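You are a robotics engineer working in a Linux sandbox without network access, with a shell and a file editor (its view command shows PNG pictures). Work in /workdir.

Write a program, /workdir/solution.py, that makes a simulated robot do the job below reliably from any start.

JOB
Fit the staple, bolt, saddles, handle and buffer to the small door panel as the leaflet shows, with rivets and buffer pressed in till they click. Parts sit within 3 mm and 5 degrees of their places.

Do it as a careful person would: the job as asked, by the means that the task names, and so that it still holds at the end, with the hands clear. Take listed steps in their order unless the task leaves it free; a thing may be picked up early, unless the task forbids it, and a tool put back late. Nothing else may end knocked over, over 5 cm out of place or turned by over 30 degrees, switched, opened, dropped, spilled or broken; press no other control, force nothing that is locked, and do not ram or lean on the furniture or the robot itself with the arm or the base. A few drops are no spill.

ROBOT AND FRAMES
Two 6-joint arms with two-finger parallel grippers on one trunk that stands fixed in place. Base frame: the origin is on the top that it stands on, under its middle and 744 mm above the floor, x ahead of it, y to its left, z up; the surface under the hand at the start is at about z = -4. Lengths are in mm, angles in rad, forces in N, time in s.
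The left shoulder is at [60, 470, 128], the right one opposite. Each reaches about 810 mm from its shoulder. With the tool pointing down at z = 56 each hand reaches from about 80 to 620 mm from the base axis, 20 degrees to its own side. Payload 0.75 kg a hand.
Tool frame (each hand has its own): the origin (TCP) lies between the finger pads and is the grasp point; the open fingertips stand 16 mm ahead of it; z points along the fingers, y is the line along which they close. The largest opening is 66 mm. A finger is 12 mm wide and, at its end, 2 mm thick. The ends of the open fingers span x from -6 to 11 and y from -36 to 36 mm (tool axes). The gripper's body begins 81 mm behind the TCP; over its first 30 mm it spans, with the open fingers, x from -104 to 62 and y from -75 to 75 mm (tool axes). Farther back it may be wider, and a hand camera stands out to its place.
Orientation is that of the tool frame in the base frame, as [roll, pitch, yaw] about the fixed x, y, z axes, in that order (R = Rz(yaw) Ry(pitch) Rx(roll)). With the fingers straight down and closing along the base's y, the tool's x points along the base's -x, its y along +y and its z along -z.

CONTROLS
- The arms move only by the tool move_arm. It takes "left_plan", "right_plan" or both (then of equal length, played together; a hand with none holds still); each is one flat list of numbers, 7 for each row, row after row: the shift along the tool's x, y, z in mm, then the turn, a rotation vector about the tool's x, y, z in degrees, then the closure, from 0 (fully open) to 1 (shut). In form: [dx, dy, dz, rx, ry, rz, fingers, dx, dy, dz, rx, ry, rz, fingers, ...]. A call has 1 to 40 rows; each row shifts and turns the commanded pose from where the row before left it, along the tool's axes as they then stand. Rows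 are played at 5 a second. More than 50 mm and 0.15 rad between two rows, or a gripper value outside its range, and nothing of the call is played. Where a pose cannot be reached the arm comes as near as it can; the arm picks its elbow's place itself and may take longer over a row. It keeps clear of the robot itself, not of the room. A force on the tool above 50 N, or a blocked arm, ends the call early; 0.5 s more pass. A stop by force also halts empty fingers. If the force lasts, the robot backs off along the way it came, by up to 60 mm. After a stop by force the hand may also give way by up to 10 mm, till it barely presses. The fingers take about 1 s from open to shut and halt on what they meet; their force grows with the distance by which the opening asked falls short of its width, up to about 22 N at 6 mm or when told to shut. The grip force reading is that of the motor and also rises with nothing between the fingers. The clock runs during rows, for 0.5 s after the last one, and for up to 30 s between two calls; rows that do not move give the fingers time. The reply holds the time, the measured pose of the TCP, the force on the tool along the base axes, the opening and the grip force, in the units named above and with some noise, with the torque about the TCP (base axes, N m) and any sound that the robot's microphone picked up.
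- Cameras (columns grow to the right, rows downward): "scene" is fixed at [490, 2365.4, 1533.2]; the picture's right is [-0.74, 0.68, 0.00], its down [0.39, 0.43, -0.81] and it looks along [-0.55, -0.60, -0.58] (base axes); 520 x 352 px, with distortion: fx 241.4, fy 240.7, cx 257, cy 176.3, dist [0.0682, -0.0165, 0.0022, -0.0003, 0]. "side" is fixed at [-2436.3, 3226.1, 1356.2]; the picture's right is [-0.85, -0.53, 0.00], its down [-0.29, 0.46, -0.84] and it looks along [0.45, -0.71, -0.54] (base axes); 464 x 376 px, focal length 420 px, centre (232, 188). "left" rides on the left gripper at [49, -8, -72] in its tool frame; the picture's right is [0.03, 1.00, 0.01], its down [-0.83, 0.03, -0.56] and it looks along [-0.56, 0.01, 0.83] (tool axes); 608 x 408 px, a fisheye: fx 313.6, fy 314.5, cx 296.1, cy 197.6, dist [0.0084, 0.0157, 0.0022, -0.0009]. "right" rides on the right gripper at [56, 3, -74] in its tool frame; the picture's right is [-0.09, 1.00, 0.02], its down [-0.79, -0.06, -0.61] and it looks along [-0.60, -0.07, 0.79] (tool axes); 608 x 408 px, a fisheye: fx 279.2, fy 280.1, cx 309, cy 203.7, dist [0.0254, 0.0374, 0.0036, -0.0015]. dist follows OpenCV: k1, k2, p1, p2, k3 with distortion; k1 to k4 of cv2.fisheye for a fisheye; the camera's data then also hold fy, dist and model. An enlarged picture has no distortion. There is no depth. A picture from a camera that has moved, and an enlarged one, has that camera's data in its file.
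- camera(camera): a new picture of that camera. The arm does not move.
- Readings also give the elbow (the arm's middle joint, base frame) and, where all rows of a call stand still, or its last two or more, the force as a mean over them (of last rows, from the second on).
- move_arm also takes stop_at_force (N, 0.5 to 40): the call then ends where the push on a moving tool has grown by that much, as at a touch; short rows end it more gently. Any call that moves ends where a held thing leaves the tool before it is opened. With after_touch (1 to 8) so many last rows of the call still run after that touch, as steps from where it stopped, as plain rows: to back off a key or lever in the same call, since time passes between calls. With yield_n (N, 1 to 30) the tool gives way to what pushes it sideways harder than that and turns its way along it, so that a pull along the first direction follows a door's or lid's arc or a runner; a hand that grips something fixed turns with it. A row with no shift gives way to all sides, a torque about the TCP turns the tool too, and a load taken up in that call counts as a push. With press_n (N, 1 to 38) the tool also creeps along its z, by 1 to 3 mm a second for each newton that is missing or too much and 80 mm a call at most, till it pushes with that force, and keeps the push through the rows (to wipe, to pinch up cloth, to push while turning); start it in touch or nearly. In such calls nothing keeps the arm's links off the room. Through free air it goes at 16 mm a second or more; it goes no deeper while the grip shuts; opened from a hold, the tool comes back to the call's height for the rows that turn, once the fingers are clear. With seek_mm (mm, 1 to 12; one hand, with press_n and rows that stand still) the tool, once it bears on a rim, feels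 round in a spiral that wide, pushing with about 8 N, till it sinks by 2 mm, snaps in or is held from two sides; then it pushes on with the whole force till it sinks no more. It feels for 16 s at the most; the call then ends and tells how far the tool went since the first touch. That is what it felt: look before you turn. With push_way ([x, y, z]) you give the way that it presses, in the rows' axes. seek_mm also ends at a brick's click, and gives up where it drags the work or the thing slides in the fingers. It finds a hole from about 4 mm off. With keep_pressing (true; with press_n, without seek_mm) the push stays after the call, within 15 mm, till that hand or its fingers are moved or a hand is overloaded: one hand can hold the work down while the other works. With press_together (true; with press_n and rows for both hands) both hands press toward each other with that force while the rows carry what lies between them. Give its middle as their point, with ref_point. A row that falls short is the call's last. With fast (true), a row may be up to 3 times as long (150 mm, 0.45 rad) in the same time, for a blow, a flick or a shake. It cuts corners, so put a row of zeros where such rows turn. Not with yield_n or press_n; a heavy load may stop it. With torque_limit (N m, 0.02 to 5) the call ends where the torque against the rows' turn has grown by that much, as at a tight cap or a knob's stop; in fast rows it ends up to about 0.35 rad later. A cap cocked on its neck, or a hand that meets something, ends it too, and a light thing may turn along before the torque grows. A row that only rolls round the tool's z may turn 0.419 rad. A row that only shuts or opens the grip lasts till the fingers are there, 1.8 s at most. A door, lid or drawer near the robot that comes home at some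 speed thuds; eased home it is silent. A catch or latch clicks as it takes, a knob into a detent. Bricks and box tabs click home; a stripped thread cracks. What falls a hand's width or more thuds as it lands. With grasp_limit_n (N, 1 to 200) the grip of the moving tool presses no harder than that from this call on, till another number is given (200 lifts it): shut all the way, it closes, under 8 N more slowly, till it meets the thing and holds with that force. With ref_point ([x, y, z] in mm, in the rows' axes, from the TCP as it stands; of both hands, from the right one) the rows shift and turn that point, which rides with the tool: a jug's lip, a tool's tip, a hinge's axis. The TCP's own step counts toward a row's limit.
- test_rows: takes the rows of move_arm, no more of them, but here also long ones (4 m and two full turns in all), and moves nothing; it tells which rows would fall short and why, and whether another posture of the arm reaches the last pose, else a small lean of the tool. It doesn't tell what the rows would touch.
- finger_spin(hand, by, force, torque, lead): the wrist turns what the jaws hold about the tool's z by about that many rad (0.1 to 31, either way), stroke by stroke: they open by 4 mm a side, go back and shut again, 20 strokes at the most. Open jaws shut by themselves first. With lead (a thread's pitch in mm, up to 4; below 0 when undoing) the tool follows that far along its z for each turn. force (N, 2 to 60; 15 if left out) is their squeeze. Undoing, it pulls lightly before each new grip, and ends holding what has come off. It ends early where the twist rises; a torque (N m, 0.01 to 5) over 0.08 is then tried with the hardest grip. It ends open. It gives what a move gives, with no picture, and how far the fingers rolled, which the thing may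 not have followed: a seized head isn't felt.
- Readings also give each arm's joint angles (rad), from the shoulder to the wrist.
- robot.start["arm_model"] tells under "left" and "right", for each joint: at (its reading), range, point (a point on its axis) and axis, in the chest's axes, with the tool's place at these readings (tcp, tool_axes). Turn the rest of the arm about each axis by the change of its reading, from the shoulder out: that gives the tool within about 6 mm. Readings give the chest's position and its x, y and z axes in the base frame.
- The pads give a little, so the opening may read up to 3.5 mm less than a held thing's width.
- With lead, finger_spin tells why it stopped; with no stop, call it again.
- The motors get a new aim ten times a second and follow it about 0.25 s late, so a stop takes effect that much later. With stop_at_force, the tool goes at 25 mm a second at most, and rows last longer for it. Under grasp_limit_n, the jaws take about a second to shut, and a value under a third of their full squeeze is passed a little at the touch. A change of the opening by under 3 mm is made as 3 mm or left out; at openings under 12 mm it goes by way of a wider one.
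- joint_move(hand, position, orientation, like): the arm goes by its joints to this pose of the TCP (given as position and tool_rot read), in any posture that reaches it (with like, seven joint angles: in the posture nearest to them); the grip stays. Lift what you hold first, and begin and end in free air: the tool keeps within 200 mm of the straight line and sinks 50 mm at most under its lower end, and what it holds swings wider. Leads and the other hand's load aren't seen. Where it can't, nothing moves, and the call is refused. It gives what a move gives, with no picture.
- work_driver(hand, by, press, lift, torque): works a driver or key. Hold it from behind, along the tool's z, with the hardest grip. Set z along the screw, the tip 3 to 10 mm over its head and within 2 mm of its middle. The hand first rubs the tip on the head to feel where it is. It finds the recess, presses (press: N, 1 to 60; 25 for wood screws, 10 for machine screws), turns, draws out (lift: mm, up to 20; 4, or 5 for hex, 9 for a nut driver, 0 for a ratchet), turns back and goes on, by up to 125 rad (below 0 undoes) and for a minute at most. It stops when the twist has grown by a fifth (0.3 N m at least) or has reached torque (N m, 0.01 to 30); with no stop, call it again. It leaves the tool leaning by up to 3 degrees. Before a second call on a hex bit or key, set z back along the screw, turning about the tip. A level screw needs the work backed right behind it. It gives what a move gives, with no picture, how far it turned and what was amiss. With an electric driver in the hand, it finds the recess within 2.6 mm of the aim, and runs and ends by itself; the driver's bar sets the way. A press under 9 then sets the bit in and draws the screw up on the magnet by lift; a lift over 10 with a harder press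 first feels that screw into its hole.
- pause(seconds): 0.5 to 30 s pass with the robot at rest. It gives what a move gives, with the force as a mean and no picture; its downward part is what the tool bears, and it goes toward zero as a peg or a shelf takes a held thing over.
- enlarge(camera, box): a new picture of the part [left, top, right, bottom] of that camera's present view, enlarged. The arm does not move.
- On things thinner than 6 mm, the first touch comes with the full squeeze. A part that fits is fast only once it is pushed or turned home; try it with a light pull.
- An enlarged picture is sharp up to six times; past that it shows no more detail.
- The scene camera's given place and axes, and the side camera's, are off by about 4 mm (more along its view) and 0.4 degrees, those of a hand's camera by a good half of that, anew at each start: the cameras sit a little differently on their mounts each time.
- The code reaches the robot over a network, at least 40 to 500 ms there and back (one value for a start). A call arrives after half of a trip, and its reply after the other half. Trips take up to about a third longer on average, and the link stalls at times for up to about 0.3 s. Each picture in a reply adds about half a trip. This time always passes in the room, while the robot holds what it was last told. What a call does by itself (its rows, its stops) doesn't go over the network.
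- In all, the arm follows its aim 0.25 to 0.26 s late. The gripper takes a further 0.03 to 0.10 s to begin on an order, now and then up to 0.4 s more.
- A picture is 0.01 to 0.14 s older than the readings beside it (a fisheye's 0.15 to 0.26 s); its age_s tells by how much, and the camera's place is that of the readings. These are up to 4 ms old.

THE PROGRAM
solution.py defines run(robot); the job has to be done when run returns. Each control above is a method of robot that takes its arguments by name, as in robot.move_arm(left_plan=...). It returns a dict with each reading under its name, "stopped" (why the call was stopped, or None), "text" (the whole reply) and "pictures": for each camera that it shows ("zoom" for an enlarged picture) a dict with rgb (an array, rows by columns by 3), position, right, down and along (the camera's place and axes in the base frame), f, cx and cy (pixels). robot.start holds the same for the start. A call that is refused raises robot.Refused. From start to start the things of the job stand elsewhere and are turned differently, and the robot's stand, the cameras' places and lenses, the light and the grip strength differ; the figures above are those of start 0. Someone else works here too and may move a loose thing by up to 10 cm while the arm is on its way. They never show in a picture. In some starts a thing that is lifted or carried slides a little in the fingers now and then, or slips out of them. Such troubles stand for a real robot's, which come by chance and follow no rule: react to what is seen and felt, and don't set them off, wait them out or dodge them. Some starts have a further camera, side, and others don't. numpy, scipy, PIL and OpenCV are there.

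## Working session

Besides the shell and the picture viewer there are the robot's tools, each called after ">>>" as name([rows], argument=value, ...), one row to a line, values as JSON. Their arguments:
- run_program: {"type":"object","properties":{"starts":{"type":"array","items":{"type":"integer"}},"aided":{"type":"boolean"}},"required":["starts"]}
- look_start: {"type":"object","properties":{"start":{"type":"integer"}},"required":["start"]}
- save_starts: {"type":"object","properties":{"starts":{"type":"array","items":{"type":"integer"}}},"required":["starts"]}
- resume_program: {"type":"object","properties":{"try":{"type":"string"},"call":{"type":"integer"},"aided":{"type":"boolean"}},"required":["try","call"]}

Start 0 reads:
t: 0.0
left_position: [287.9, -3.9, 222.6]
left_tool_rot: [3.126, -0.007, 3.137]
left_contact_force: [-0.6, -0.5, 0.2]
left_ft_torque: [0.0, 0.02, 0.0]
left_width: 66.1
left_grasp_force: 0.1
left_joint angles: [1.122, 0.85, 0.0, 0.232, 0.0, 2.077, 1.115]
left_elbow: [174.9, 230.9, 281.1]
right_position: [265.7, -322.8, 330.4]
right_tool_rot: [-3.137, -0.009, -3.138]
right_contact_force: [-0.9, 0.3, 0.7]
right_ft_torque: [0.0, 0.05, 0.02]
right_width: 66.1
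right_grasp_force: 0.1
right_joint angles: [0.621, -0.29, 0.0, 1.529, 0.0, 1.913, 0.618]
right_elbow: [37.0, -487.0, 433.0]
chest position: [0.0, 0.1, 128.0]
chest axes: [[1.0, 0.0003, 0.0], [-0.0003, 1.0, 0.0], [0.0, 0.0, 1.0]]
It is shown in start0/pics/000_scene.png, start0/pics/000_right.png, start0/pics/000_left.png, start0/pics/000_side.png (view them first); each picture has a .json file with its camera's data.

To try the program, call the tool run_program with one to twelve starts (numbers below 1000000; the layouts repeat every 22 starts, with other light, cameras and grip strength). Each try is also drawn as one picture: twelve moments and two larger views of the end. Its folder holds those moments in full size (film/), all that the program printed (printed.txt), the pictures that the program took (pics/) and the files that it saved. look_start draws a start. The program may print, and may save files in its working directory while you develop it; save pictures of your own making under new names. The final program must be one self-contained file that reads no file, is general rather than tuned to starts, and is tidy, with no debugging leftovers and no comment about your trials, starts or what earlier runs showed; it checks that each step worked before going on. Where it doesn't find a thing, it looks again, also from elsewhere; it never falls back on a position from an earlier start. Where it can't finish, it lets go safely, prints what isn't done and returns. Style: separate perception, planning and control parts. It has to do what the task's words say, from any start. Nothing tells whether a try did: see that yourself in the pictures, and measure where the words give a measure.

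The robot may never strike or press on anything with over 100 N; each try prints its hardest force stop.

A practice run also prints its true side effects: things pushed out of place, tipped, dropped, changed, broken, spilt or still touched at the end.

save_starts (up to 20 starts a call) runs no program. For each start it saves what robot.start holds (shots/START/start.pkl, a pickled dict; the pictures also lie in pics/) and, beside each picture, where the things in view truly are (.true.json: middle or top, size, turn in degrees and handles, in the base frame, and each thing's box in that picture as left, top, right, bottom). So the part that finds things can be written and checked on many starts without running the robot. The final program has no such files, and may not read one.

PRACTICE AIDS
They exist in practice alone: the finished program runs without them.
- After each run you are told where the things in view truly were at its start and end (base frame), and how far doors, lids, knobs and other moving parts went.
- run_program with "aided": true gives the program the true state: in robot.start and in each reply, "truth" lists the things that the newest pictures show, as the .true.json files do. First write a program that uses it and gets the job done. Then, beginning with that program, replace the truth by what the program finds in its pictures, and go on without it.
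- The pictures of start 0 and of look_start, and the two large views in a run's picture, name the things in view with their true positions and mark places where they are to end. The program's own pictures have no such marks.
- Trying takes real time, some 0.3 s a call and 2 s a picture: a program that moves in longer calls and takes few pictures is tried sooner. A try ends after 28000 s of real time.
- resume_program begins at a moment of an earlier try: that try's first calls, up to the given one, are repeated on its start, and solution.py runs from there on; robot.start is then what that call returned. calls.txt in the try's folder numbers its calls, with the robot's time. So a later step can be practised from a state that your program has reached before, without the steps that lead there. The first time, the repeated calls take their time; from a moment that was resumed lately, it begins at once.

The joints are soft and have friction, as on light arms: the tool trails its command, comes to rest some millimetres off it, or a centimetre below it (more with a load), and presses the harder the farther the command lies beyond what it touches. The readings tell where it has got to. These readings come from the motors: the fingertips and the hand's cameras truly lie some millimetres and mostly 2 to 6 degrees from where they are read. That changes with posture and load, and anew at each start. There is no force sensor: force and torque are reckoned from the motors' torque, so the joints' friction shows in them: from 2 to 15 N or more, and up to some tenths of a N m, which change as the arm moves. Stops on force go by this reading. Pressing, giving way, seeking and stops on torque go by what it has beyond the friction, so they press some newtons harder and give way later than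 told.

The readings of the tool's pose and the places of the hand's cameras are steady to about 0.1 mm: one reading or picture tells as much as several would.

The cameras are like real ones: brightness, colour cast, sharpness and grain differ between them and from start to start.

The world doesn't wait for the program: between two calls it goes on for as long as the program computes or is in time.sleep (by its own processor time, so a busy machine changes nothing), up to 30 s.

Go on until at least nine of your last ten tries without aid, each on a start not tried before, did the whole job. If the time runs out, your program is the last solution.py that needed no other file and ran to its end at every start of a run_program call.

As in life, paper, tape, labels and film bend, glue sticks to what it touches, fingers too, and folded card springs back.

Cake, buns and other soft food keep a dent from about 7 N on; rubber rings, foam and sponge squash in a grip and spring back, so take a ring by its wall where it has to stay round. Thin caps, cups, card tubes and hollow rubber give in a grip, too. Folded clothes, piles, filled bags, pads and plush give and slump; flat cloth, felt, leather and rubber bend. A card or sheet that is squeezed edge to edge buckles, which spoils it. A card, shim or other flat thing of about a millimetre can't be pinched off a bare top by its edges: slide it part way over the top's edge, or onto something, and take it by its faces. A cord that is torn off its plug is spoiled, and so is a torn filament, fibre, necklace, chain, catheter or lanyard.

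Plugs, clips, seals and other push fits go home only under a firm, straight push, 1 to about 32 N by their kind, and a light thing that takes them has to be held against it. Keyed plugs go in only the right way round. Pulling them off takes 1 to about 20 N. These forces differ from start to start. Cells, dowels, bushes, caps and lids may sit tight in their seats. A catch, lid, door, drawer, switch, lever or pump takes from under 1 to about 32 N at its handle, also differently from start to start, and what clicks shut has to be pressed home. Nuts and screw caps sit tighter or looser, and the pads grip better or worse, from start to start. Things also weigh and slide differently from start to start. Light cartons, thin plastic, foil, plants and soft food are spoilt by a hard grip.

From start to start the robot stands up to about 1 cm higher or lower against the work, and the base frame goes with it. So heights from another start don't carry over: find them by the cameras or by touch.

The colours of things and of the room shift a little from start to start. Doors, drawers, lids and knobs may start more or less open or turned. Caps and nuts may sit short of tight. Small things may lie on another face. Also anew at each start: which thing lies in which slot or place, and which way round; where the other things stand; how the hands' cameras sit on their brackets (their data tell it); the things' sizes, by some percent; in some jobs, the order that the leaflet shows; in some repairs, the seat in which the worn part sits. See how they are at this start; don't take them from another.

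```bash
cd /workdir && ls -laR . | head -60 && for f in start0/pics/*.json; do echo $f; cat $f; echo; done; nproc; free -g; python3 -V
```

```text
.:
total 16
drwxr-xr-x  4 agent agent 4096 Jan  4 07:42 .
drwxr-xr-x 22 root  root  4096 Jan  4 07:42 ..
drwxr-xr-x  2 agent agent 4096 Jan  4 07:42 pics
drwxr-xr-x  3 agent agent 4096 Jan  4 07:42 start0

./pics:
total 8
drwxr-xr-x 2 agent agent 4096 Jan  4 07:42 .
drwxr-xr-x 4 agent agent 4096 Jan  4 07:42 ..

./start0:
total 12
drwxr-xr-x 3 agent agent 4096 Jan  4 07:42 .
drwxr-xr-x 4 agent agent 4096 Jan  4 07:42 ..
drwxr-xr-x 2 agent agent 4096 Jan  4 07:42 pics

./start0/pics:
total 1228
drwxr-xr-x 2 agent agent   4096 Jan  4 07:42 .
drwxr-xr-x 3 agent agent   4096 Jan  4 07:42 ..
-rw-r--r-- 1 agent agent    270 Jan  1  1970 000_left.json
-rw-r--r-- 1 agent agent 340835 Jan  1  1970 000_left.png
-rw-r--r-- 1 agent agent    272 Jan  1  1970 000_right.json
-rw-r--r-- 1 agent agent 316005 Jan  1  1970 000_right.png
-rw-r--r-- 1 agent agent    275 Jan  1  1970 000_scene.json
-rw-r--r-- 1 agent agent 273602 Jan  1  1970 000_scene.png
-rw-r--r-- 1 agent agent    197 Jan  1  1970 000_side.json
-rw-r--r-- 1 agent agent 293091 Jan  1  1970 000_side.png
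start0/pics/000_left.json
{"position": [238.8, -13.5, 294.4], "right": [-0.0228, 0.9997, 0.006], "down": [0.8333, 0.0157, 0.5526], "along": [0.5523, 0.0176, -0.8334], "f": 313.6, "cx": 296.1, "cy": 197.6, "fy": 314.5, "dist": [0.0084, 0.0157, 0.0022, -0.0009], "model": "fisheye", "age_s": 0.232}
start0/pics/000_right.json
{"position": [210.4, -319.6, 405.9], "right": [0.0863, 0.9961, -0.0215], "down": [0.7965, -0.056, 0.602], "along": [0.5985, -0.0691, -0.7981], "f": 279.2, "cx": 309.0, "cy": 203.7, "fy": 280.1, "dist": [0.0254, 0.0374, 0.0036, -0.0015], "model": "fisheye", "age_s": 0.243}
start0/pics/000_scene.json
{"position": [490.0, 2365.4, 1533.2], "right": [-0.7354, 0.6777, 0.0], "down": [0.3945, 0.4281, -0.8131], "along": [-0.551, -0.5979, -0.5821], "f": 241.4, "cx": 257.0, "cy": 176.3, "fy": 240.7, "dist": [0.0682, -0.0165, 0.0022, -0.0003, 0], "model": "radial", "age_s": 0.108}
start0/pics/000_side.json
{"position": [-2436.3, 3226.1, 1356.2], "right": [-0.8459, -0.5334, 0.0], "down": [-0.287, 0.4551, -0.8429], "along": [0.4496, -0.713, -0.538], "f": 420.5, "cx": 232.0, "cy": 188.0, "age_s": 0.085}
2
               total        used        free      shared  buff/cache   available
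Mem:               3           0           3           0           0           3
Swap:              0           0           0
Python 3.13.15
```

View /workdir/start0/pics/000_scene.png

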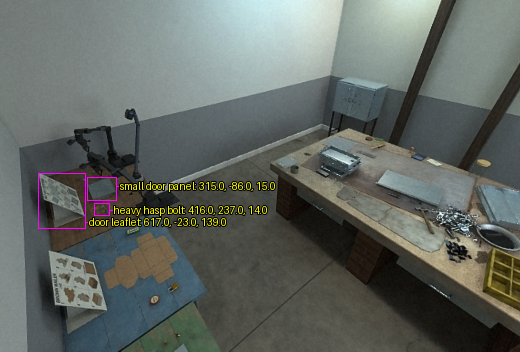

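View /workdir/start0/pics/000_left.png

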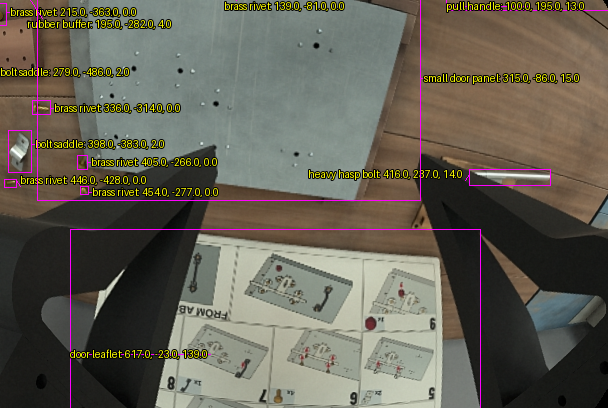

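View /workdir/start0/pics/000_right.png

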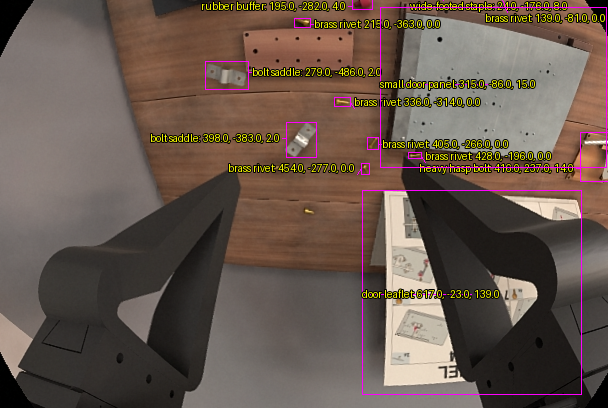

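View /workdir/start0/pics/000_side.png

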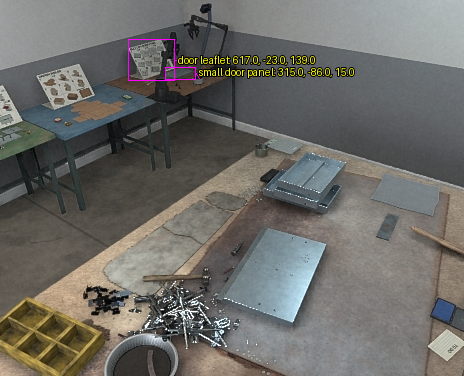

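>>> save_starts(starts=[0,1,2,3,4,5,6,7,8,9,10,11])

```text
shots/0: start.pkl, pics/000_scene.true.json, pics/000_right.true.json, pics/000_left.true.json, pics/000_side.true.json
shots/1: start.pkl, pics/000_scene.true.json, pics/000_right.true.json, pics/000_left.true.json, pics/000_side.true.json
shots/2: start.pkl, pics/000_scene.true.json, pics/000_right.true.json, pics/000_left.true.json, pics/000_side.true.json
shots/3: start.pkl, pics/000_scene.true.json, pics/000_right.true.json, pics/000_left.true.json, pics/000_side.true.json
shots/4: start.pkl, pics/000_scene.true.json, pics/000_right.true.json, pics/000_left.true.json, pics/000_side.true.json
shots/5: start.pkl, pics/000_scene.true.json, pics/000_right.true.json, pics/000_left.true.json, pics/000_side.true.json
shots/6: start.pkl, pics/000_scene.true.json, pics/000_right.true.json, pics/000_left.true.json, pics/000_side.true.json
shots/7: start.pkl, pics/000_scene.true.json, pics/000_right.true.json, pics/000_left.true.json, pics/000_side.true.json
shots/8: start.pkl, pics/000_scene.true.json, pics/000_right.true.json, pics/000_left.true.json, pics/000_side.true.json
shots/9: start.pkl, pics/000_scene.true.json, pics/000_right.true.json, pics/000_left.true.json, pics/000_side.true.json
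shots/10: start.pkl, pics/000_scene.true.json, pics/000_right.true.json, pics/000_left.true.json, pics/000_side.true.json
shots/11: start.pkl, pics/000_scene.true.json, pics/000_right.true.json, pics/000_left.true.json, pics/000_side.true.json
```

```bash
cd /workdir && ls shots/0 shots/0/pics; for c in left right scene; do echo == $c; cat shots/0/pics/000_$c.true.json; echo; done; python3 -c "
import pickle
d=pickle.load(open('shots/0/start.pkl','rb'))
for k,v in d.items():
    if k=='pictures':
        for c,p in v.items(): print(c,{a:(b if a!='rgb' else b.shape) for a,b in p.items()})
    else: print(k,v)
"; pip list 2>/dev/null; which gcc g++ cc clang
```

```text
shots/0:
pics
start.pkl

shots/0/pics:
000_left.json
000_left.png
000_left.true.json
000_right.json
000_right.png
000_right.true.json
000_scene.json
000_scene.png
000_scene.true.json
000_side.json
000_side.png
000_side.true.json
== left
{"time_s": 0.0, "things": [{"name": "wide-footed staple", "centre": [24.0, -176.0, 8.0], "size": [63.0, 23.0, 25.0], "yaw": -69.0, "tilt": 0, "foot_top_z": [-4.0, 21.0]}, {"name": "heavy hasp bolt", "centre": [416.0, 237.0, 14.0], "size": [191.0, 83.0, 12.0], "yaw": 94.0, "tilt": 12, "foot_top_z": [-3.0, 32.0], "box": [469, 169, 550, 185]}, {"name": "bolt saddle", "centre": [279.0, -486.0, 2.0], "size": [21.0, 63.0, 13.0], "yaw": -23.0, "tilt": 0, "foot_top_z": [-4.0, 9.0], "box": [-66, 49, -24, 101]}, {"name": "bolt saddle", "centre": [398.0, -383.0, 2.0], "size": [21.0, 63.0, 13.0], "yaw": -130.0, "tilt": 0, "foot_top_z": [-4.0, 9.0], "box": [8, 130, 31, 172]}, {"name": "pull handle", "centre": [100.0, 195.0, 13.0], "size": [21.0, 122.0, 35.0], "yaw": 59.0, "tilt": 0, "foot_top_z": [-4.0, 31.0], "box": [446, -154, 615, 10]}, {"name": "brass rivet", "centre": [428.0, -196.0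, 0.0], "size": [11.0, 11.0, 21.0], "yaw": 35.0, "tilt": 79, "foot_top_z": [-9.0, 8.0]}, {"name": "brass rivet", "centre": [454.0, -277.0, 0.0], "size": [11.0, 11.0, 21.0], "yaw": -32.0, "tilt": 79, "foot_top_z": [-9.0, 8.0], "box": [80, 186, 88, 194]}, {"name": "brass rivet", "centre": [215.0, -363.0, 0.0], "size": [11.0, 11.0, 21.0], "yaw": -117.0, "tilt": 79, "foot_top_z": [-7.0, 7.0], "box": [-14, 3, 6, 25]}, {"name": "brass rivet", "centre": [405.0, -266.0, 0.0], "size": [11.0, 11.0, 21.0], "yaw": 146.0, "tilt": 79, "foot_top_z": [-7.0, 7.0], "box": [77, 155, 87, 169]}, {"name": "brass rivet", "centre": [336.0, -314.0, 0.0], "size": [11.0, 11.0, 21.0], "yaw": 22.0, "tilt": 79, "foot_top_z": [-9.0, 8.0], "box": [32, 100, 50, 114]}, {"name": "brass rivet", "centre": [446.0, -428.0, 0.0], "size": [11.0, 11.0, 21.0], "yaw": 90.0, "tilt": 79, "foot_top_z": [-7.0, 7.0], "box": [4, 179, 16, 187]}, {"name": "brass rivet", "centre": [139.0, -81.0, 0.0], "size": [11.0, 11.0, 21.0], "yaw": -55.0, "tilt": 79, "foot_top_z": [-7.0, 7.0], "box": [224, -116, 248, -96]}, {"name": "rubber buffer", "centre": [195.0, -282.0, 4.0], "size": [17.0, 17.0, 21.0], "yaw": 107.0, "tilt": 90, "foot_top_z": [-4.0, 13.0], "box": [27, -35, 57, -5]}, {"name": "small door panel", "centre": [315.0, -86.0, 15.0], "size": [299.0, 191.0, 23.0], "yaw": -94.0, "tilt": 0, "foot_top_z": [3.0, 26.0], "box": [37, -43, 420, 200]}, {"name": "door leaflet", "centre": [617.0, -23.0, 139.0], "size": [453.0, 208.0, 286.0], "yaw": -94.0, "tilt": 0, "foot_top_z": [-4.0, 282.0], "box": [70, 229, 480, 485]}]}
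== right
{"time_s": 0.0, "things": [{"name": "wide-footed staple", "centre": [24.0, -176.0, 8.0], "size": [63.0, 23.0, 25.0], "yaw": -69.0, "tilt": 0, "foot_top_z": [-4.0, 21.0], "box": [410, -137, 476, -99]}, {"name": "heavy hasp bolt", "centre": [416.0, 237.0, 14.0], "size": [191.0, 83.0, 12.0], "yaw": 94.0, "tilt": 12, "foot_top_z": [-3.0, 32.0], "box": [580, 132, 635, 181]}, {"name": "bolt saddle", "centre": [279.0, -486.0, 2.0], "size": [21.0, 63.0, 13.0], "yaw": -23.0, "tilt": 0, "foot_top_z": [-4.0, 9.0], "box": [205, 61, 248, 89]}, {"name": "bolt saddle", "centre": [398.0, -383.0, 2.0], "size": [21.0, 63.0, 13.0], "yaw": -130.0, "tilt": 0, "foot_top_z": [-4.0, 9.0], "box": [286, 122, 316, 157]}, {"name": "pull handle", "centre": [100.0, 195.0, 13.0], "size": [21.0, 122.0, 35.0], "yaw": 59.0, "tilt": 0, "foot_top_z": [-4.0, 31.0]}, {"name": "brass rivet", "centre": [428.0, -196.0, 0.0], "size": [11.0, 11.0, 21.0], "yaw": 35.0, "tilt": 79, "foot_top_z": [-9.0, 8.0], "box": [408, 152, 421, 158]}, {"name": "brass rivet", "centre": [454.0, -277.0, 0.0], "size": [11.0, 11.0, 21.0], "yaw": -32.0, "tilt": 79, "foot_top_z": [-9.0, 8.0], "box": [361, 163, 369, 174]}, {"name": "brass rivet", "centre": [215.0, -363.0, 0.0], "size": [11.0, 11.0, 21.0], "yaw": -117.0, "tilt": 79, "foot_top_z": [-7.0, 7.0], "box": [294, 18, 310, 27]}, {"name": "brass rivet", "centre": [405.0, -266.0, 0.0], "size": [11.0, 11.0, 21.0], "yaw": 146.0, "tilt": 79, "foot_top_z": [-7.0, 7.0], "box": [367, 137, 378, 149]}, {"name": "brass rivet", "centre": [336.0, -314.0, 0.0], "size": [11.0, 11.0, 21.0], "yaw": 22.0, "tilt": 79, "foot_top_z": [-9.0, 8.0], "box": [334, 97, 350, 106]}, {"name": "brass rivet", "centre": [446.0, -428.0, 0.0], "size": [11.0, 11.0, 21.0], "yaw": 90.0, "tilt": 79, "foot_top_z":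 [-7.0, 7.0]}, {"name": "brass rivet", "centre": [139.0, -81.0, 0.0], "size": [11.0, 11.0, 21.0], "yaw": -55.0, "tilt": 79, "foot_top_z": [-7.0, 7.0], "box": [495, -41, 519, -19]}, {"name": "rubber buffer", "centre": [195.0, -282.0, 4.0], "size": [17.0, 17.0, 21.0], "yaw": 107.0, "tilt": 90, "foot_top_z": [-4.0, 13.0], "box": [352, -6, 372, 9]}, {"name": "small door panel", "centre": [315.0, -86.0, 15.0], "size": [299.0, 191.0, 23.0], "yaw": -94.0, "tilt": 0, "foot_top_z": [3.0, 26.0], "box": [380, 7, 606, 167]}, {"name": "door leaflet", "centre": [617.0, -23.0, 139.0], "size": [453.0, 208.0, 286.0], "yaw": -94.0, "tilt": 0, "foot_top_z": [-4.0, 282.0], "box": [362, 190, 581, 394]}]}
== scene
{"time_s": 0.0, "things": [{"name": "wide-footed staple", "centre": [24.0, -176.0, 8.0], "size": [63.0, 23.0, 25.0], "yaw": -69.0, "tilt": 0, "foot_top_z": [-4.0, 21.0]}, {"name": "heavy hasp bolt", "centre": [416.0, 237.0, 14.0], "size": [191.0, 83.0, 12.0], "yaw": 94.0, "tilt": 12, "foot_top_z": [-3.0, 32.0], "box": [94, 203, 109, 215]}, {"name": "bolt saddle", "centre": [279.0, -486.0, 2.0], "size": [21.0, 63.0, 13.0], "yaw": -23.0, "tilt": 0, "foot_top_z": [-4.0, 9.0]}, {"name": "bolt saddle", "centre": [398.0, -383.0, 2.0], "size": [21.0, 63.0, 13.0], "yaw": -130.0, "tilt": 0, "foot_top_z": [-4.0, 9.0]}, {"name": "pull handle", "centre": [100.0, 195.0, 13.0], "size": [21.0, 122.0, 35.0], "yaw": 59.0, "tilt": 0, "foot_top_z": [-4.0, 31.0]}, {"name": "brass rivet", "centre": [428.0, -196.0, 0.0], "size": [11.0, 11.0, 21.0], "yaw": 35.0, "tilt": 79, "foot_top_z": [-9.0, 8.0]}, {"name": "brass rivet", "centre": [454.0, -277.0, 0.0], "size": [11.0, 11.0, 21.0], "yaw": -32.0, "tilt": 79, "foot_top_z": [-9.0, 8.0]}, {"name": "brass rivet", "centre": [215.0, -363.0, 0.0], "size": [11.0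, 11.0, 21.0], "yaw": -117.0, "tilt": 79, "foot_top_z": [-7.0, 7.0]}, {"name": "brass rivet", "centre": [405.0, -266.0, 0.0], "size": [11.0, 11.0, 21.0], "yaw": 146.0, "tilt": 79, "foot_top_z": [-7.0, 7.0]}, {"name": "brass rivet", "centre": [336.0, -314.0, 0.0], "size": [11.0, 11.0, 21.0], "yaw": 22.0, "tilt": 79, "foot_top_z": [-9.0, 8.0]}, {"name": "brass rivet", "centre": [446.0, -428.0, 0.0], "size": [11.0, 11.0, 21.0], "yaw": 90.0, "tilt": 79, "foot_top_z": [-7.0, 7.0]}, {"name": "brass rivet", "centre": [139.0, -81.0, 0.0], "size": [11.0, 11.0, 21.0], "yaw": -55.0, "tilt": 79, "foot_top_z": [-7.0, 7.0]}, {"name": "rubber buffer", "centre": [195.0, -282.0, 4.0], "size": [17.0, 17.0, 21.0], "yaw": 107.0, "tilt": 90, "foot_top_z": [-4.0, 13.0]}, {"name": "small door panel", "centre": [315.0, -86.0, 15.0], "size": [299.0, 191.0, 23.0], "yaw": -94.0, "tilt": 0, "foot_top_z": [3.0, 26.0], "box": [87, 177, 116, 200]}, {"name": "door leaflet", "centre": [617.0, -23.0, 139.0], "size": [453.0, 208.0, 286.0], "yaw": -94.0, "tilt": 0, "foot_top_z": [-4.0, 282.0], "box": [38, 173, 85, 228]}]}
stopped None
text t: 0.0
left_position: [287.9, -3.9, 222.6]
left_tool_rot: [3.126, -0.007, 3.137]
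left_contact_force: [-0.6, -0.5, 0.2]
left_ft_torque: [0.0, 0.02, 0.0]
left_width: 66.1
left_grasp_force: 0.1
left_joint angles: [1.122, 0.85, 0.0, 0.232, 0.0, 2.077, 1.115]
left_elbow: [174.9, 230.9, 281.1]
right_position: [265.7, -322.8, 330.4]
right_tool_rot: [-3.137, -0.009, -3.138]
right_contact_force: [-0.9, 0.3, 0.7]
right_ft_torque: [0.0, 0.05, 0.02]
right_width: 66.1
right_grasp_force: 0.1
right_joint angles: [0.621, -0.29, 0.0, 1.529, 0.0, 1.913, 0.618]
right_elbow: [37.0, -487.0, 433.0]
chest position: [0.0, 0.1, 128.0]
chest axes: [[1.0, 0.0003, 0.0], [-0.0003, 1.0, 0.0], [0.0, 0.0, 1.0]]
t 0.0
left_position [287.9, -3.9, 222.6]
left_tool_rot [3.126, -0.007, 3.137]
left_contact_force [-0.6, -0.5, 0.2]
left_ft_torque [0.0, 0.02, 0.0]
left_width 66.1
left_grasp_force 0.1
left_joint angles [1.122, 0.85, 0.0, 0.232, 0.0, 2.077, 1.115]
left_elbow [174.9, 230.9, 281.1]
right_position [265.7, -322.8, 330.4]
right_tool_rot [-3.137, -0.009, -3.138]
right_contact_force [-0.9, 0.3, 0.7]
right_ft_torque [0.0, 0.05, 0.02]
right_width 66.1
right_grasp_force 0.1
right_joint angles [0.621, -0.29, 0.0, 1.529, 0.0, 1.913, 0.618]
right_elbow [37.0, -487.0, 433.0]
chest position [0.0, 0.1, 128.0]
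chest axes [[1.0, 0.0003, 0.0], [-0.0003, 1.0, 0.0], [0.0, 0.0, 1.0]]
scene {'position': array([ 490. , 2365.4, 1533.2]), 'right': array([-0.7354,  0.6777,  0.    ]), 'down': array([ 0.3945,  0.4281, -0.8131]), 'along': array([-0.551 , -0.5979, -0.5821]), 'f': 241.4, 'cx': 257.0, 'cy': 176.3, 'fy': 240.7, 'dist': array([ 0.0682, -0.0165,  0.0022, -0.0003,  0.    ]), 'model': 'radial', 'age_s': 0.108, 'rgb': (352, 520, 3)}
right {'position': array([ 210.4, -319.6,  405.9]), 'right': array([ 0.0863,  0.9961, -0.0215]), 'down': array([ 0.7965, -0.056 ,  0.602 ]), 'along': array([ 0.5985, -0.0691, -0.7981]), 'f': 279.2, 'cx': 309.0, 'cy': 203.7, 'fy': 280.1, 'dist': array([ 0.0254,  0.0374,  0.0036, -0.0015]), 'model': 'fisheye', 'age_s': 0.243, 'rgb': (408, 608, 3)}
left {'position': array([238.8, -13.5, 294.4]), 'right': array([-0.0228,  0.9997,  0.006 ]), 'down': array([0.8333, 0.0157, 0.5526]), 'along': array([ 0.5523,  0.0176, -0.8334]), 'f': 313.6, 'cx': 296.1, 'cy': 197.6, 'fy': 314.5, 'dist': array([ 0.0084,  0.0157,  0.0022, -0.0009]), 'model': 'fisheye', 'age_s': 0.232, 'rgb': (408, 608, 3)}
side {'position': array([-2436.3,  3226.1,  1356.2]), 'right': array([-0.8459, -0.5334,  0.    ]), 'down': array([-0.287 ,  0.4551, -0.8429]), 'along': array([ 0.4496, -0.713 , -0.538 ]), 'f': 420.5, 'cx': 232.0, 'cy': 188.0, 'age_s': 0.085, 'rgb': (376, 464, 3)}
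arm_model {'left': {'at': [1.12294, 0.84998, 0.0, 0.23161, 0.00017, 2.07712, 1.11614], 'range': [[-3.05433, 3.05433], [-1.81514, 1.22173], [0.0, 0.0], [0.03491, 3.10669], [-3.05433, 3.05433], [-1.8326, 2.19911], [-3.05433, 3.05433]], 'point': [[60.0, 470.0, -48.0], [60.0, 470.0, 0.0], [60.0, 470.0, 0.0], [174.6, 231.4, 153.3], [251.1, 72.3, 247.3], [289.3, -7.3, 294.3], [288.5, -5.6, 189.6]], 'axis': [[0.0, 0.0, -1.0], [0.9014, 0.4331, 0.0], [0.0, 0.0, 0.0], [0.9014, 0.4331, 0.0], [-0.3823, 0.7956, -0.47], [0.9014, 0.433, -0.0001], [0.0075, -0.0154, 0.9999]], 'slides': [False, False, False, False, False, False, False], 'tcp': [287.9, -4.2, 94.6], 'tool_axes': [[-1.0, 0.006, 0.0068], [0.0061, 0.9999, 0.0153], [-0.0067, 0.0154, -0.9999]]}, 'right': {'at': [0.62099, -0.28972, 0.0, 1.52961, 0.0007, 1.91288, 0.61697], 'range': [[-3.05433, 3.05433], [-1.81514, 1.22173], [0.0, 0.0], [0.03491, 3.10669], [-3.05433, 3.05433], [-1.8326, 2.19911], [-3.05433, 3.05433]], 'point': [[60.0, -470.0, -48.0], [60.0, -470.0, 0.0], [60.0, -470.0, 0.0], [36.7, -486.7, 304.5], [190.5, -376.6, 369.5], [267.4, -321.6, 402.0], [266.5, -322.2, 297.3]], 'axis': [[0.0, 0.0, 1.0], [-0.5819, 0.8133, 0.0], [0.0, 0.0, 0.0], [-0.5819, 0.8133, 0.0], [0.7691, 0.5503, 0.3249], [-0.5821, 0.8131, 0.0006], [-0.0094, -0.0059, -0.9999]], 'slides': [False, False, False, False, False, False, False], 'tcp': [265.6, -322.8, 202.3], 'tool_axes': [[-1.0, -0.0035, 0.0086], [-0.0035, 1.0, -0.0059], [-0.0086, -0.0059, -0.9999]]}}which: no gcc in (/usr/local/sbin:/usr/local/bin:/usr/sbin:/usr/bin:/sbin:/bin)
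which: no g++ in (/usr/local/sbin:/usr/local/bin:/usr/sbin:/usr/bin:/sbin:/bin)
which: no cc in (/usr/local/sbin:/usr/local/bin:/usr/sbin:/usr/bin:/sbin:/bin)
which: no clang in (/usr/local/sbin:/usr/local/bin:/usr/sbin:/usr/bin:/sbin:/bin)
```

```bash
cd /workdir && python3 -c "
import numpy, scipy, cv2, PIL; print(numpy.__version__, scipy.__version__, cv2.__version__, PIL.__version__)
import pkgutil; print([m.name for m in pkgutil.iter_modules() if 'site-packages' in str(m.module_finder)])
"; python3 - <<'E'
import json,glob,pickle
for s in range(12):
    T={}
    L=[]
    for f in sorted(glob.glob(f'shots/{s}/pics/*.true.json')):
        for t in json.load(open(f))['things']:
            k=(t['name'],tuple(t['centre']))
            T[k]=t
    d=pickle.load(open(f'shots/{s}/start.pkl','rb'))
    print('==',s,d['left_position'],d['right_position'],list(d['pictures']))
    for k,t in T.items():
        print('  ',t['name'],t['centre'],t['size'],t['yaw'],t['tilt'],t['foot_top_z'],[x for x in t if x not in('name','centre','size','yaw','tilt','foot_top_z','box')])
E
```

```text
2.3.5 1.16.1 4.12.0 12.3.0
['OpenGL', 'PIL', 'absl', 'etils', 'fsspec', 'glfw', 'importlib_resources', 'mujoco', 'numpy', 'scipy', 'typing_extensions', 'zipp']
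== 0 [287.9, -3.9, 222.6] [265.7, -322.8, 330.4] ['scene', 'right', 'left', 'side']
   wide-footed staple [24.0, -176.0, 8.0] [63.0, 23.0, 25.0] -69.0 0 [-4.0, 21.0] []
   heavy hasp bolt [416.0, 237.0, 14.0] [191.0, 83.0, 12.0] 94.0 12 [-3.0, 32.0] []
   bolt saddle [279.0, -486.0, 2.0] [21.0, 63.0, 13.0] -23.0 0 [-4.0, 9.0] []
   bolt saddle [398.0, -383.0, 2.0] [21.0, 63.0, 13.0] -130.0 0 [-4.0, 9.0] []
   pull handle [100.0, 195.0, 13.0] [21.0, 122.0, 35.0] 59.0 0 [-4.0, 31.0] []
   brass rivet [428.0, -196.0, 0.0] [11.0, 11.0, 21.0] 35.0 79 [-9.0, 8.0] []
   brass rivet [454.0, -277.0, 0.0] [11.0, 11.0, 21.0] -32.0 79 [-9.0, 8.0] []
   brass rivet [215.0, -363.0, 0.0] [11.0, 11.0, 21.0] -117.0 79 [-7.0, 7.0] []
   brass rivet [405.0, -266.0, 0.0] [11.0, 11.0, 21.0] 146.0 79 [-7.0, 7.0] []
   brass rivet [336.0, -314.0, 0.0] [11.0, 11.0, 21.0] 22.0 79 [-9.0, 8.0] []
   brass rivet [446.0, -428.0, 0.0] [11.0, 11.0, 21.0] 90.0 79 [-7.0, 7.0] []
   brass rivet [139.0, -81.0, 0.0] [11.0, 11.0, 21.0] -55.0 79 [-7.0, 7.0] []
   rubber buffer [195.0, -282.0, 4.0] [17.0, 17.0, 21.0] 107.0 90 [-4.0, 13.0] []
   small door panel [315.0, -86.0, 15.0] [299.0, 191.0, 23.0] -94.0 0 [3.0, 26.0] []
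   door leaflet [617.0, -23.0, 139.0] [453.0, 208.0, 286.0] -94.0 0 [-4.0, 282.0] []
== 1 [396.0, 470.6, 253.8] [295.5, -431.5, 258.6] ['scene', 'right', 'left', 'side']
   wide-footed staple [396.0, -223.0, 7.0] [65.0, 24.0, 25.0] -134.0 0 [-5.0, 20.0] []
   heavy hasp bolt [365.0, 413.0, 3.0] [196.0, 85.0, 12.0] 111.0 4 [-11.0, 17.0] []
   bolt saddle [411.0, -444.0, 1.0] [22.0, 65.0, 14.0] 8.0 0 [-5.0, 8.0] []
   bolt saddle [139.0, -220.0, 1.0] [22.0, 65.0, 14.0] -161.0 0 [-5.0, 8.0] []
   pull handle [460.0, 192.0, 13.0] [22.0, 125.0, 36.0] -10.0 0 [-5.0, 31.0] []
   brass rivet [551.0, -364.0, -1.0] [11.0, 11.0, 21.0] 98.0 79 [-9.0, 6.0] []
   brass rivet [152.0, -348.0, -1.0] [11.0, 11.0, 21.0] -116.0 79 [-9.0, 6.0] []
   brass rivet [474.0, 58.0, -1.0] [11.0, 11.0, 21.0] 105.0 79 [-9.0, 6.0] []
   brass rivet [485.0, -30.0, -1.0] [11.0, 11.0, 21.0] -21.0 79 [-10.0, 7.0] []
   brass rivet [481.0, -198.0, -1.0] [11.0, 11.0, 21.0] -27.0 79 [-10.0, 7.0] []
   brass rivet [422.0, -290.0, -1.0] [11.0, 11.0, 21.0] 102.0 79 [-9.0, 6.0] []
   brass rivet [191.0, -145.0, -1.0] [11.0, 11.0, 21.0] 63.0 79 [-9.0, 6.0] []
   brass rivet [503.0, -360.0, -1.0] [11.0, 11.0, 21.0] -32.0 79 [-10.0, 7.0] []
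   rubber buffer [238.0, -203.0, 4.0] [18.0, 18.0, 22.0] 166.0 90 [-5.0, 12.0] []
== 2 [396.2, 470.9, 265.8] [371.1, -424.7, 271.5] ['scene', 'right', 'left', 'side']
   wide-footed staple [261.0, -213.0, 4.0] [62.0, 22.0, 24.0] -6.0 0 [-8.0, 16.0] []
   heavy hasp bolt [513.0, 385.0, -3.0] [187.0, 82.0, 12.0] 126.0 0 [-8.0, 3.0] []
   bolt saddle [140.0, -362.0, -2.0] [21.0, 62.0, 13.0] -101.0 0 [-8.0, 4.0] []
   bolt saddle [78.0, -145.0, -2.0] [21.0, 62.0, 13.0] -140.0 0 [-8.0, 4.0] []
   pull handle [124.0, 228.0, 9.0] [21.0, 120.0, 35.0] -92.0 0 [-8.0, 26.0] []
   brass rivet [456.0, -153.0, -5.0] [10.0, 10.0, 20.0] -88.0 79 [-13.0, 3.0] []
   brass rivet [136.0, -286.0, -5.0] [10.0, 10.0, 20.0] -173.0 79 [-13.0, 3.0] []
   brass rivet [408.0, -212.0, -5.0] [10.0, 10.0, 20.0] 32.0 79 [-13.0, 3.0] []
   brass rivet [528.0, -280.0, -5.0] [10.0, 10.0, 20.0] 28.0 79 [-13.0, 3.0] []
   brass rivet [446.0, 17.0, -5.0] [10.0, 10.0, 20.0] 126.0 79 [-12.0, 3.0] []
   brass rivet [199.0, -416.0, -5.0] [10.0, 10.0, 20.0] 176.0 79 [-12.0, 3.0] []
   brass rivet [359.0, -259.0, -5.0] [10.0, 10.0, 20.0] -11.0 79 [-12.0, 3.0] []
   brass rivet [534.0, -320.0, -5.0] [10.0, 10.0, 20.0] 31.0 79 [-12.0, 3.0] []
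   rubber buffer [425.0, -302.0, 0.0] [17.0, 17.0, 21.0] -69.0 90 [-8.0, 8.0] []
   hinge carton [174.0, 723.0, 1.0] [82.0, 46.0, 18.0] 173.0 180 [-8.0, 9.0] []
== 3 [394.8, 469.4, 202.7] [358.2, -471.9, 310.1] ['scene', 'right', 'left', 'side']
   wide-footed staple [329.0, -250.0, 6.0] [61.0, 22.0, 24.0] -10.0 0 [-7.0, 18.0] []
   heavy hasp bolt [409.0, 311.0, 7.0] [186.0, 81.0, 12.0] -75.0 0 [1.0, 13.0] []
   bolt saddle [420.0, 37.0, 0.0] [20.0, 61.0, 13.0] 142.0 0 [-7.0, 6.0] []
   bolt saddle [436.0, -359.0, 0.0] [20.0, 61.0, 13.0] 151.0 0 [-7.0, 6.0] []
   pull handle [251.0, 272.0, 11.0] [20.0, 119.0, 34.0] 37.0 0 [-7.0, 28.0] []
   brass rivet [385.0, -227.0, -3.0] [10.0, 10.0, 20.0] -76.0 79 [-11.0, 5.0] []
   brass rivet [397.0, -285.0, -3.0] [10.0, 10.0, 20.0] -158.0 79 [-10.0, 4.0] []
   brass rivet [299.0, -392.0, -3.0] [10.0, 10.0, 20.0] 133.0 79 [-11.0, 5.0] []
   brass rivet [307.0, -350.0, -3.0] [10.0, 10.0, 20.0] -96.0 79 [-11.0, 5.0] []
   brass rivet [315.0, -521.0, -3.0] [10.0, 10.0, 20.0] -173.0 79 [-10.0, 4.0] []
   brass rivet [350.0, -413.0, -3.0] [10.0, 10.0, 20.0] -110.0 79 [-10.0, 4.0] []
   hinge carton [273.0, 738.0, 16.0] [81.0, 46.0, 18.0] -16.0 90 [-7.0, 39.0] []
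== 4 [395.1, 470.1, 203.1] [311.8, -323.2, 302.1] ['scene', 'right', 'left', 'side']
   wide-footed staple [274.0, -403.0, 3.0] [62.0, 23.0, 25.0] -160.0 0 [-9.0, 15.0] []
   heavy hasp bolt [73.0, 206.0, -4.0] [189.0, 82.0, 12.0] -67.0 0 [-9.0, 2.0] []
   bolt saddle [403.0, -237.0, -3.0] [21.0, 62.0, 13.0] -52.0 0 [-9.0, 4.0] []
   pull handle [291.0, 266.0, 8.0] [21.0, 121.0, 35.0] -11.0 0 [-9.0, 26.0] []
   brass rivet [203.0, -170.0, -6.0] [10.0, 10.0, 21.0] -86.0 79 [-14.0, 3.0] []
   brass rivet [238.0, -315.0, -6.0] [10.0, 10.0, 21.0] 94.0 79 [-14.0, 3.0] []
   brass rivet [217.0, -98.0, -5.0] [10.0, 10.0, 21.0] -43.0 79 [-13.0, 2.0] []
   brass rivet [501.0, -314.0, -6.0] [10.0, 10.0, 21.0] -65.0 79 [-14.0, 3.0] []
   brass rivet [424.0, -156.0, -5.0] [10.0, 10.0, 21.0] -144.0 79 [-13.0, 2.0] []
   brass rivet [386.0, -193.0, -5.0] [10.0, 10.0, 21.0] 110.0 79 [-13.0, 2.0] []
   brass rivet [485.0, 137.0, -5.0] [10.0, 10.0, 21.0] -73.0 79 [-13.0, 2.0] []
   brass rivet [167.0, -122.0, -5.0] [10.0, 10.0, 21.0] 177.0 79 [-13.0, 2.0] []
   rubber buffer [504.0, -203.0, -1.0] [17.0, 17.0, 21.0] -10.0 90 [-9.0, 8.0] []
   hinge carton [206.0, 775.0, -1.0] [84.0, 48.0, 17.0] -6.0 0 [-9.0, 7.0] []
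== 5 [396.7, 469.5, 296.7] [266.2, -367.0, 300.6] ['scene', 'right', 'left', 'side']
   wide-footed staple [366.0, -347.0, 10.0] [62.0, 23.0, 24.0] -113.0 0 [-2.0, 22.0] []
   heavy hasp bolt [427.0, 297.0, 10.0] [188.0, 82.0, 12.0] -167.0 3 [2.0, 18.0] []
   bolt saddle [80.0, -108.0, 4.0] [21.0, 62.0, 13.0] 12.0 0 [-2.0, 11.0] []
   bolt saddle [515.0, -228.0, 4.0] [21.0, 62.0, 13.0] -169.0 0 [-2.0, 11.0] []
   pull handle [112.0, 145.0, 15.0] [21.0, 120.0, 35.0] -151.0 0 [-2.0, 32.0] []
   brass rivet [173.0, -101.0, 2.0] [10.0, 10.0, 20.0] 79.0 79 [-5.0, 9.0] []
   brass rivet [459.0, -273.0, 2.0] [10.0, 10.0, 20.0] 14.0 79 [-7.0, 10.0] []
   brass rivet [235.0, -278.0, 2.0] [10.0, 10.0, 20.0] -32.0 79 [-7.0, 10.0] []
   brass rivet [481.0, -22.0, 2.0] [10.0, 10.0, 20.0] 115.0 79 [-5.0, 9.0] []
   brass rivet [142.0, -257.0, 2.0] [10.0, 10.0, 20.0] 27.0 79 [-5.0, 9.0] []
   brass rivet [522.0, -302.0, 2.0] [10.0, 10.0, 20.0] -153.0 79 [-5.0, 9.0] []
   brass rivet [368.0, -227.0, 2.0] [10.0, 10.0, 20.0] -62.0 79 [-5.0, 9.0] []
   brass rivet [422.0, -275.0, 2.0] [10.0, 10.0, 20.0] -14.0 79 [-5.0, 9.0] []
   rubber buffer [404.0, -223.0, 6.0] [17.0, 17.0, 21.0] -135.0 90 [-2.0, 15.0] []
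   hinge carton [226.0, 730.0, 6.0] [86.0, 49.0, 17.0] -8.0 0 [-2.0, 14.0] []
   small door panel [328.0, -23.0, 17.0] [294.0, 188.0, 23.0] -88.0 0 [5.0, 28.0] []
== 6 [396.3, 470.8, 280.4] [311.4, -325.6, 284.5] ['scene', 'right', 'left', 'side']
   wide-footed staple [455.0, -334.0, 3.0] [65.0, 24.0, 26.0] -131.0 0 [-10.0, 16.0] []
   heavy hasp bolt [302.0, 460.0, -4.0] [196.0, 86.0, 12.0] -159.0 0 [-10.0, 2.0] []
   bolt saddle [33.0, -259.0, -3.0] [22.0, 65.0, 14.0] 173.0 0 [-10.0, 4.0] []
   bolt saddle [137.0, -249.0, -3.0] [22.0, 65.0, 14.0] 69.0 0 [-10.0, 4.0] []
   pull handle [226.0, 273.0, 8.0] [22.0, 126.0, 36.0] 38.0 0 [-10.0, 26.0] []
   brass rivet [352.0, -280.0, -6.0] [11.0, 11.0, 21.0] 115.0 79 [-13.0, 2.0] []
   brass rivet [179.0, -360.0, -6.0] [11.0, 11.0, 21.0] 57.0 79 [-13.0, 2.0] []
   brass rivet [396.0, -216.0, -6.0] [11.0, 11.0, 21.0] -76.0 79 [-14.0, 3.0] []
   brass rivet [296.0, -204.0, -6.0] [11.0, 11.0, 21.0] -11.0 79 [-13.0, 2.0] []
   brass rivet [506.0, -382.0, -6.0] [11.0, 11.0, 21.0] -105.0 79 [-14.0, 3.0] []
   brass rivet [408.0, -297.0, -6.0] [11.0, 11.0, 21.0] 100.0 79 [-13.0, 2.0] []
   brass rivet [103.0, -134.0, -6.0] [11.0, 11.0, 21.0] -11.0 79 [-13.0, 2.0] []
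   brass rivet [414.0, -412.0, -6.0] [11.0, 11.0, 21.0] 127.0 79 [-13.0, 2.0] []
   rubber buffer [357.0, -243.0, -1.0] [18.0, 18.0, 22.0] -118.0 90 [-10.0, 8.0] []
   small door panel [266.0, -11.0, 10.0] [307.0, 196.0, 24.0] -88.0 0 [-2.0, 22.0] []
   door leaflet [531.0, 5.0, 124.0] [425.0, 195.0, 268.0] -89.0 0 [-10.0, 258.0] []
== 7 [394.7, 470.6, 202.8] [310.3, -395.6, 337.5] ['scene', 'right', 'left', 'side']
   wide-footed staple [440.0, -276.0, 7.0] [62.0, 22.0, 24.0] -71.0 0 [-5.0, 19.0] []
   heavy hasp bolt [412.0, 294.0, 3.0] [186.0, 81.0, 12.0] 118.0 4 [-5.0, 12.0] []
   bolt saddle [169.0, -296.0, 1.0] [21.0, 62.0, 13.0] 79.0 0 [-5.0, 8.0] []
   bolt saddle [537.0, -371.0, 1.0] [21.0, 62.0, 13.0] -119.0 0 [-5.0, 8.0] []
   pull handle [183.0, 222.0, 12.0] [21.0, 119.0, 34.0] 1.0 0 [-5.0, 29.0] []
   brass rivet [184.0, -176.0, -1.0] [10.0, 10.0, 20.0] -14.0 79 [-8.0, 6.0] []
   brass rivet [325.0, -405.0, -1.0] [10.0, 10.0, 20.0] 39.0 79 [-9.0, 7.0] []
   brass rivet [439.0, -358.0, -1.0] [10.0, 10.0, 20.0] -80.0 79 [-9.0, 7.0] []
   brass rivet [349.0, -453.0, -1.0] [10.0, 10.0, 20.0] 143.0 79 [-8.0, 6.0] []
   brass rivet [414.0, -221.0, -1.0] [10.0, 10.0, 20.0] -48.0 79 [-9.0, 7.0] []
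   brass rivet [469.0, -76.0, -1.0] [10.0, 10.0, 20.0] 82.0 79 [-8.0, 6.0] []
   brass rivet [139.0, -132.0, -1.0] [10.0, 10.0, 20.0] 161.0 79 [-8.0, 6.0] []
   brass rivet [122.0, -329.0, -1.0] [10.0, 10.0, 20.0] 15.0 79 [-8.0, 6.0] []
   rubber buffer [224.0, -434.0, 3.0] [17.0, 17.0, 21.0] 126.0 90 [-5.0, 12.0] []
   hinge carton [180.0, 727.0, 4.0] [87.0, 49.0, 18.0] -6.0 0 [-5.0, 13.0] []
== 8 [396.6, 469.8, 294.1] [263.9, -383.9, 298.7] ['scene', 'right', 'left', 'side']
   wide-footed staple [161.0, -370.0, 13.0] [70.0, 25.0, 27.0] -73.0 0 [-1.0, 26.0] []
   heavy hasp bolt [432.0, 306.0, 15.0] [211.0, 92.0, 13.0] 94.0 6 [2.0, 28.0] []
   bolt saddle [497.0, -339.0, 6.0] [23.0, 70.0, 15.0] -128.0 0 [-1.0, 13.0] []
   bolt saddle [45.0, -169.0, 6.0] [23.0, 70.0, 15.0] -136.0 0 [-1.0, 13.0] []
   pull handle [180.0, 282.0, 18.0] [23.0, 135.0, 39.0] -120.0 0 [-1.0, 38.0] []
   brass rivet [491.0, -267.0, 3.0] [12.0, 12.0, 23.0] -48.0 79 [-6.0, 12.0] []
   brass rivet [124.0, -75.0, 3.0] [12.0, 12.0, 23.0] 175.0 79 [-6.0, 12.0] []
   brass rivet [406.0, -357.0, 3.0] [12.0, 12.0, 23.0] 71.0 79 [-6.0, 12.0] []
   brass rivet [389.0, -312.0, 3.0] [12.0, 12.0, 23.0] 88.0 79 [-6.0, 12.0] []
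   brass rivet [406.0, -276.0, 3.0] [12.0, 12.0, 23.0] -81.0 79 [-6.0, 12.0] []
   brass rivet [518.0, -133.0, 3.0] [12.0, 12.0, 23.0] 6.0 79 [-6.0, 12.0] []
   brass rivet [450.0, -207.0, 3.0] [12.0, 12.0, 23.0] -97.0 79 [-6.0, 12.0] []
   rubber buffer [196.0, -215.0, 8.0] [19.0, 19.0, 23.0] 35.0 90 [-1.0, 18.0] []
== 9 [395.3, 469.9, 203.0] [286.4, -377.6, 309.4] ['scene', 'right', 'left', 'side']
   wide-footed staple [368.0, -280.0, 9.0] [64.0, 23.0, 25.0] -26.0 0 [-4.0, 22.0] []
   heavy hasp bolt [380.0, 296.0, 6.0] [195.0, 85.0, 12.0] -1.0 3 [-5.0, 17.0] []
   bolt saddle [226.0, -506.0, 3.0] [21.0, 64.0, 13.0] -177.0 0 [-4.0, 10.0] []
   bolt saddle [39.0, -288.0, 3.0] [21.0, 64.0, 13.0] 149.0 0 [-4.0, 10.0] []
   pull handle [127.0, 245.0, 14.0] [21.0, 124.0, 36.0] 156.0 0 [-4.0, 32.0] []
   brass rivet [234.0, -222.0, 0.0] [11.0, 11.0, 21.0] -55.0 79 [-8.0, 9.0] []
   brass rivet [277.0, -225.0, 0.0] [11.0, 11.0, 21.0] -47.0 79 [-8.0, 9.0] []
   brass rivet [398.0, -197.0, 0.0] [11.0, 11.0, 21.0] -44.0 79 [-8.0, 9.0] []
   brass rivet [375.0, -141.0, 0.0] [11.0, 11.0, 21.0] 157.0 79 [-8.0, 9.0] []
   brass rivet [356.0, -226.0, 1.0] [11.0, 11.0, 21.0] 165.0 79 [-7.0, 8.0] []
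   brass rivet [341.0, -489.0, 1.0] [11.0, 11.0, 21.0] 27.0 79 [-7.0, 8.0] []
   brass rivet [204.0, -312.0, 1.0] [11.0, 11.0, 21.0] 108.0 79 [-7.0, 8.0] []
   rubber buffer [249.0, -393.0, 5.0] [18.0, 18.0, 21.0] -31.0 90 [-4.0, 14.0] []
   hinge carton [251.0, 730.0, 5.0] [89.0, 50.0, 17.0] -17.0 0 [-4.0, 13.0] []
== 10 [395.4, 469.5, 245.9] [324.9, -379.6, 251.0] ['scene', 'right', 'left', 'side']
   wide-footed staple [97.0, -205.0, 3.0] [65.0, 23.0, 25.0] 46.0 0 [-10.0, 16.0] []
   heavy hasp bolt [367.0, 419.0, -2.0] [196.0, 85.0, 12.0] -125.0 2 [-12.0, 8.0] []
   bolt saddle [341.0, -416.0, -3.0] [22.0, 65.0, 13.0] -13.0 0 [-10.0, 4.0] []
   bolt saddle [457.0, -242.0, -3.0] [22.0, 65.0, 13.0] -172.0 0 [-10.0, 4.0] []
   pull handle [190.0, 397.0, 9.0] [22.0, 125.0, 36.0] -17.0 0 [-10.0, 27.0] []
   brass rivet [382.0, -201.0, -5.0] [11.0, 11.0, 21.0] -119.0 79 [-13.0, 2.0] []
   brass rivet [337.0, -227.0, -5.0] [11.0, 11.0, 21.0] -169.0 79 [-13.0, 2.0] []
   brass rivet [187.0, -213.0, -6.0] [11.0, 11.0, 21.0] -44.0 79 [-14.0, 3.0] []
   brass rivet [332.0, -173.0, -5.0] [11.0, 11.0, 21.0] -89.0 79 [-13.0, 2.0] []
   brass rivet [321.0, -334.0, -5.0] [11.0, 11.0, 21.0] 90.0 79 [-13.0, 2.0] []
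   brass rivet [231.0, -153.0, -5.0] [11.0, 11.0, 21.0] -97.0 79 [-13.0, 2.0] []
   brass rivet [267.0, -159.0, -6.0] [11.0, 11.0, 21.0] -126.0 79 [-14.0, 3.0] []
   brass rivet [179.0, -337.0, -5.0] [11.0, 11.0, 21.0] 66.0 79 [-13.0, 2.0] []
   rubber buffer [513.0, -310.0, -1.0] [18.0, 18.0, 22.0] 5.0 90 [-10.0, 8.0] []
   door leaflet [549.0, 103.0, 118.0] [404.0, 185.0, 255.0] -89.0 0 [-10.0, 246.0] []
== 11 [394.9, 470.6, 203.0] [281.5, -356.2, 343.6] ['scene', 'right', 'left', 'side']
   wide-footed staple [90.0, -279.0, 7.0] [63.0, 23.0, 25.0] -26.0 0 [-6.0, 19.0] []
   heavy hasp bolt [490.0, 271.0, 3.0] [192.0, 84.0, 12.0] 81.0 4 [-6.0, 11.0] []
   bolt saddle [438.0, -288.0, 1.0] [21.0, 63.0, 13.0] -133.0 0 [-6.0, 7.0] []
   bolt saddle [354.0, -426.0, 1.0] [21.0, 63.0, 13.0] -98.0 0 [-6.0, 7.0] []
   pull handle [236.0, 328.0, 12.0] [21.0, 123.0, 36.0] -112.0 0 [-6.0, 30.0] []
   brass rivet [351.0, -364.0, -2.0] [11.0, 11.0, 21.0] -134.0 79 [-9.0, 5.0] []
   brass rivet [483.0, -177.0, -2.0] [11.0, 11.0, 21.0] -77.0 79 [-10.0, 6.0] []
   brass rivet [497.0, -118.0, -2.0] [11.0, 11.0, 21.0] 153.0 79 [-10.0, 6.0] []
   brass rivet [353.0, -226.0, -2.0] [11.0, 11.0, 21.0] -27.0 79 [-9.0, 5.0] []
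   brass rivet [189.0, 37.0, -2.0] [11.0, 11.0, 21.0] 133.0 79 [-10.0, 6.0] []
   brass rivet [135.0, -11.0, -2.0] [11.0, 11.0, 21.0] -29.0 79 [-10.0, 6.0] []
   brass rivet [549.0, -312.0, -2.0] [11.0, 11.0, 21.0] -29.0 79 [-9.0, 5.0] []
   brass rivet [383.0, -321.0, -2.0] [11.0, 11.0, 21.0] -86.0 79 [-9.0, 5.0] []
   rubber buffer [159.0, -126.0, 3.0] [17.0, 17.0, 21.0] -54.0 90 [-6.0, 11.0] []
   hinge carton [344.0, 723.0, 2.0] [91.0, 51.0, 16.0] 164.0 180 [-6.0, 10.0] []Traceback (most recent call last):
  File "<stdin>", line 12, in <module>
KeyError: 'size'
```

```bash
cd /workdir && python3 - <<'E'
from PIL import Image
W=Image.new('RGB',(608*3,408*4))
for i,s in enumerate(range(0,6)):
    for j,c in enumerate(['left','right']):
        im=Image.open(f'shots/{s}/pics/000_{c}.png').rotate(180)
        k=i
        W.paste(im,((k%3)*608,((k//3)*2+j)*408))
W.save('/tmp/m.png')
E
```

```text
(no output)
```

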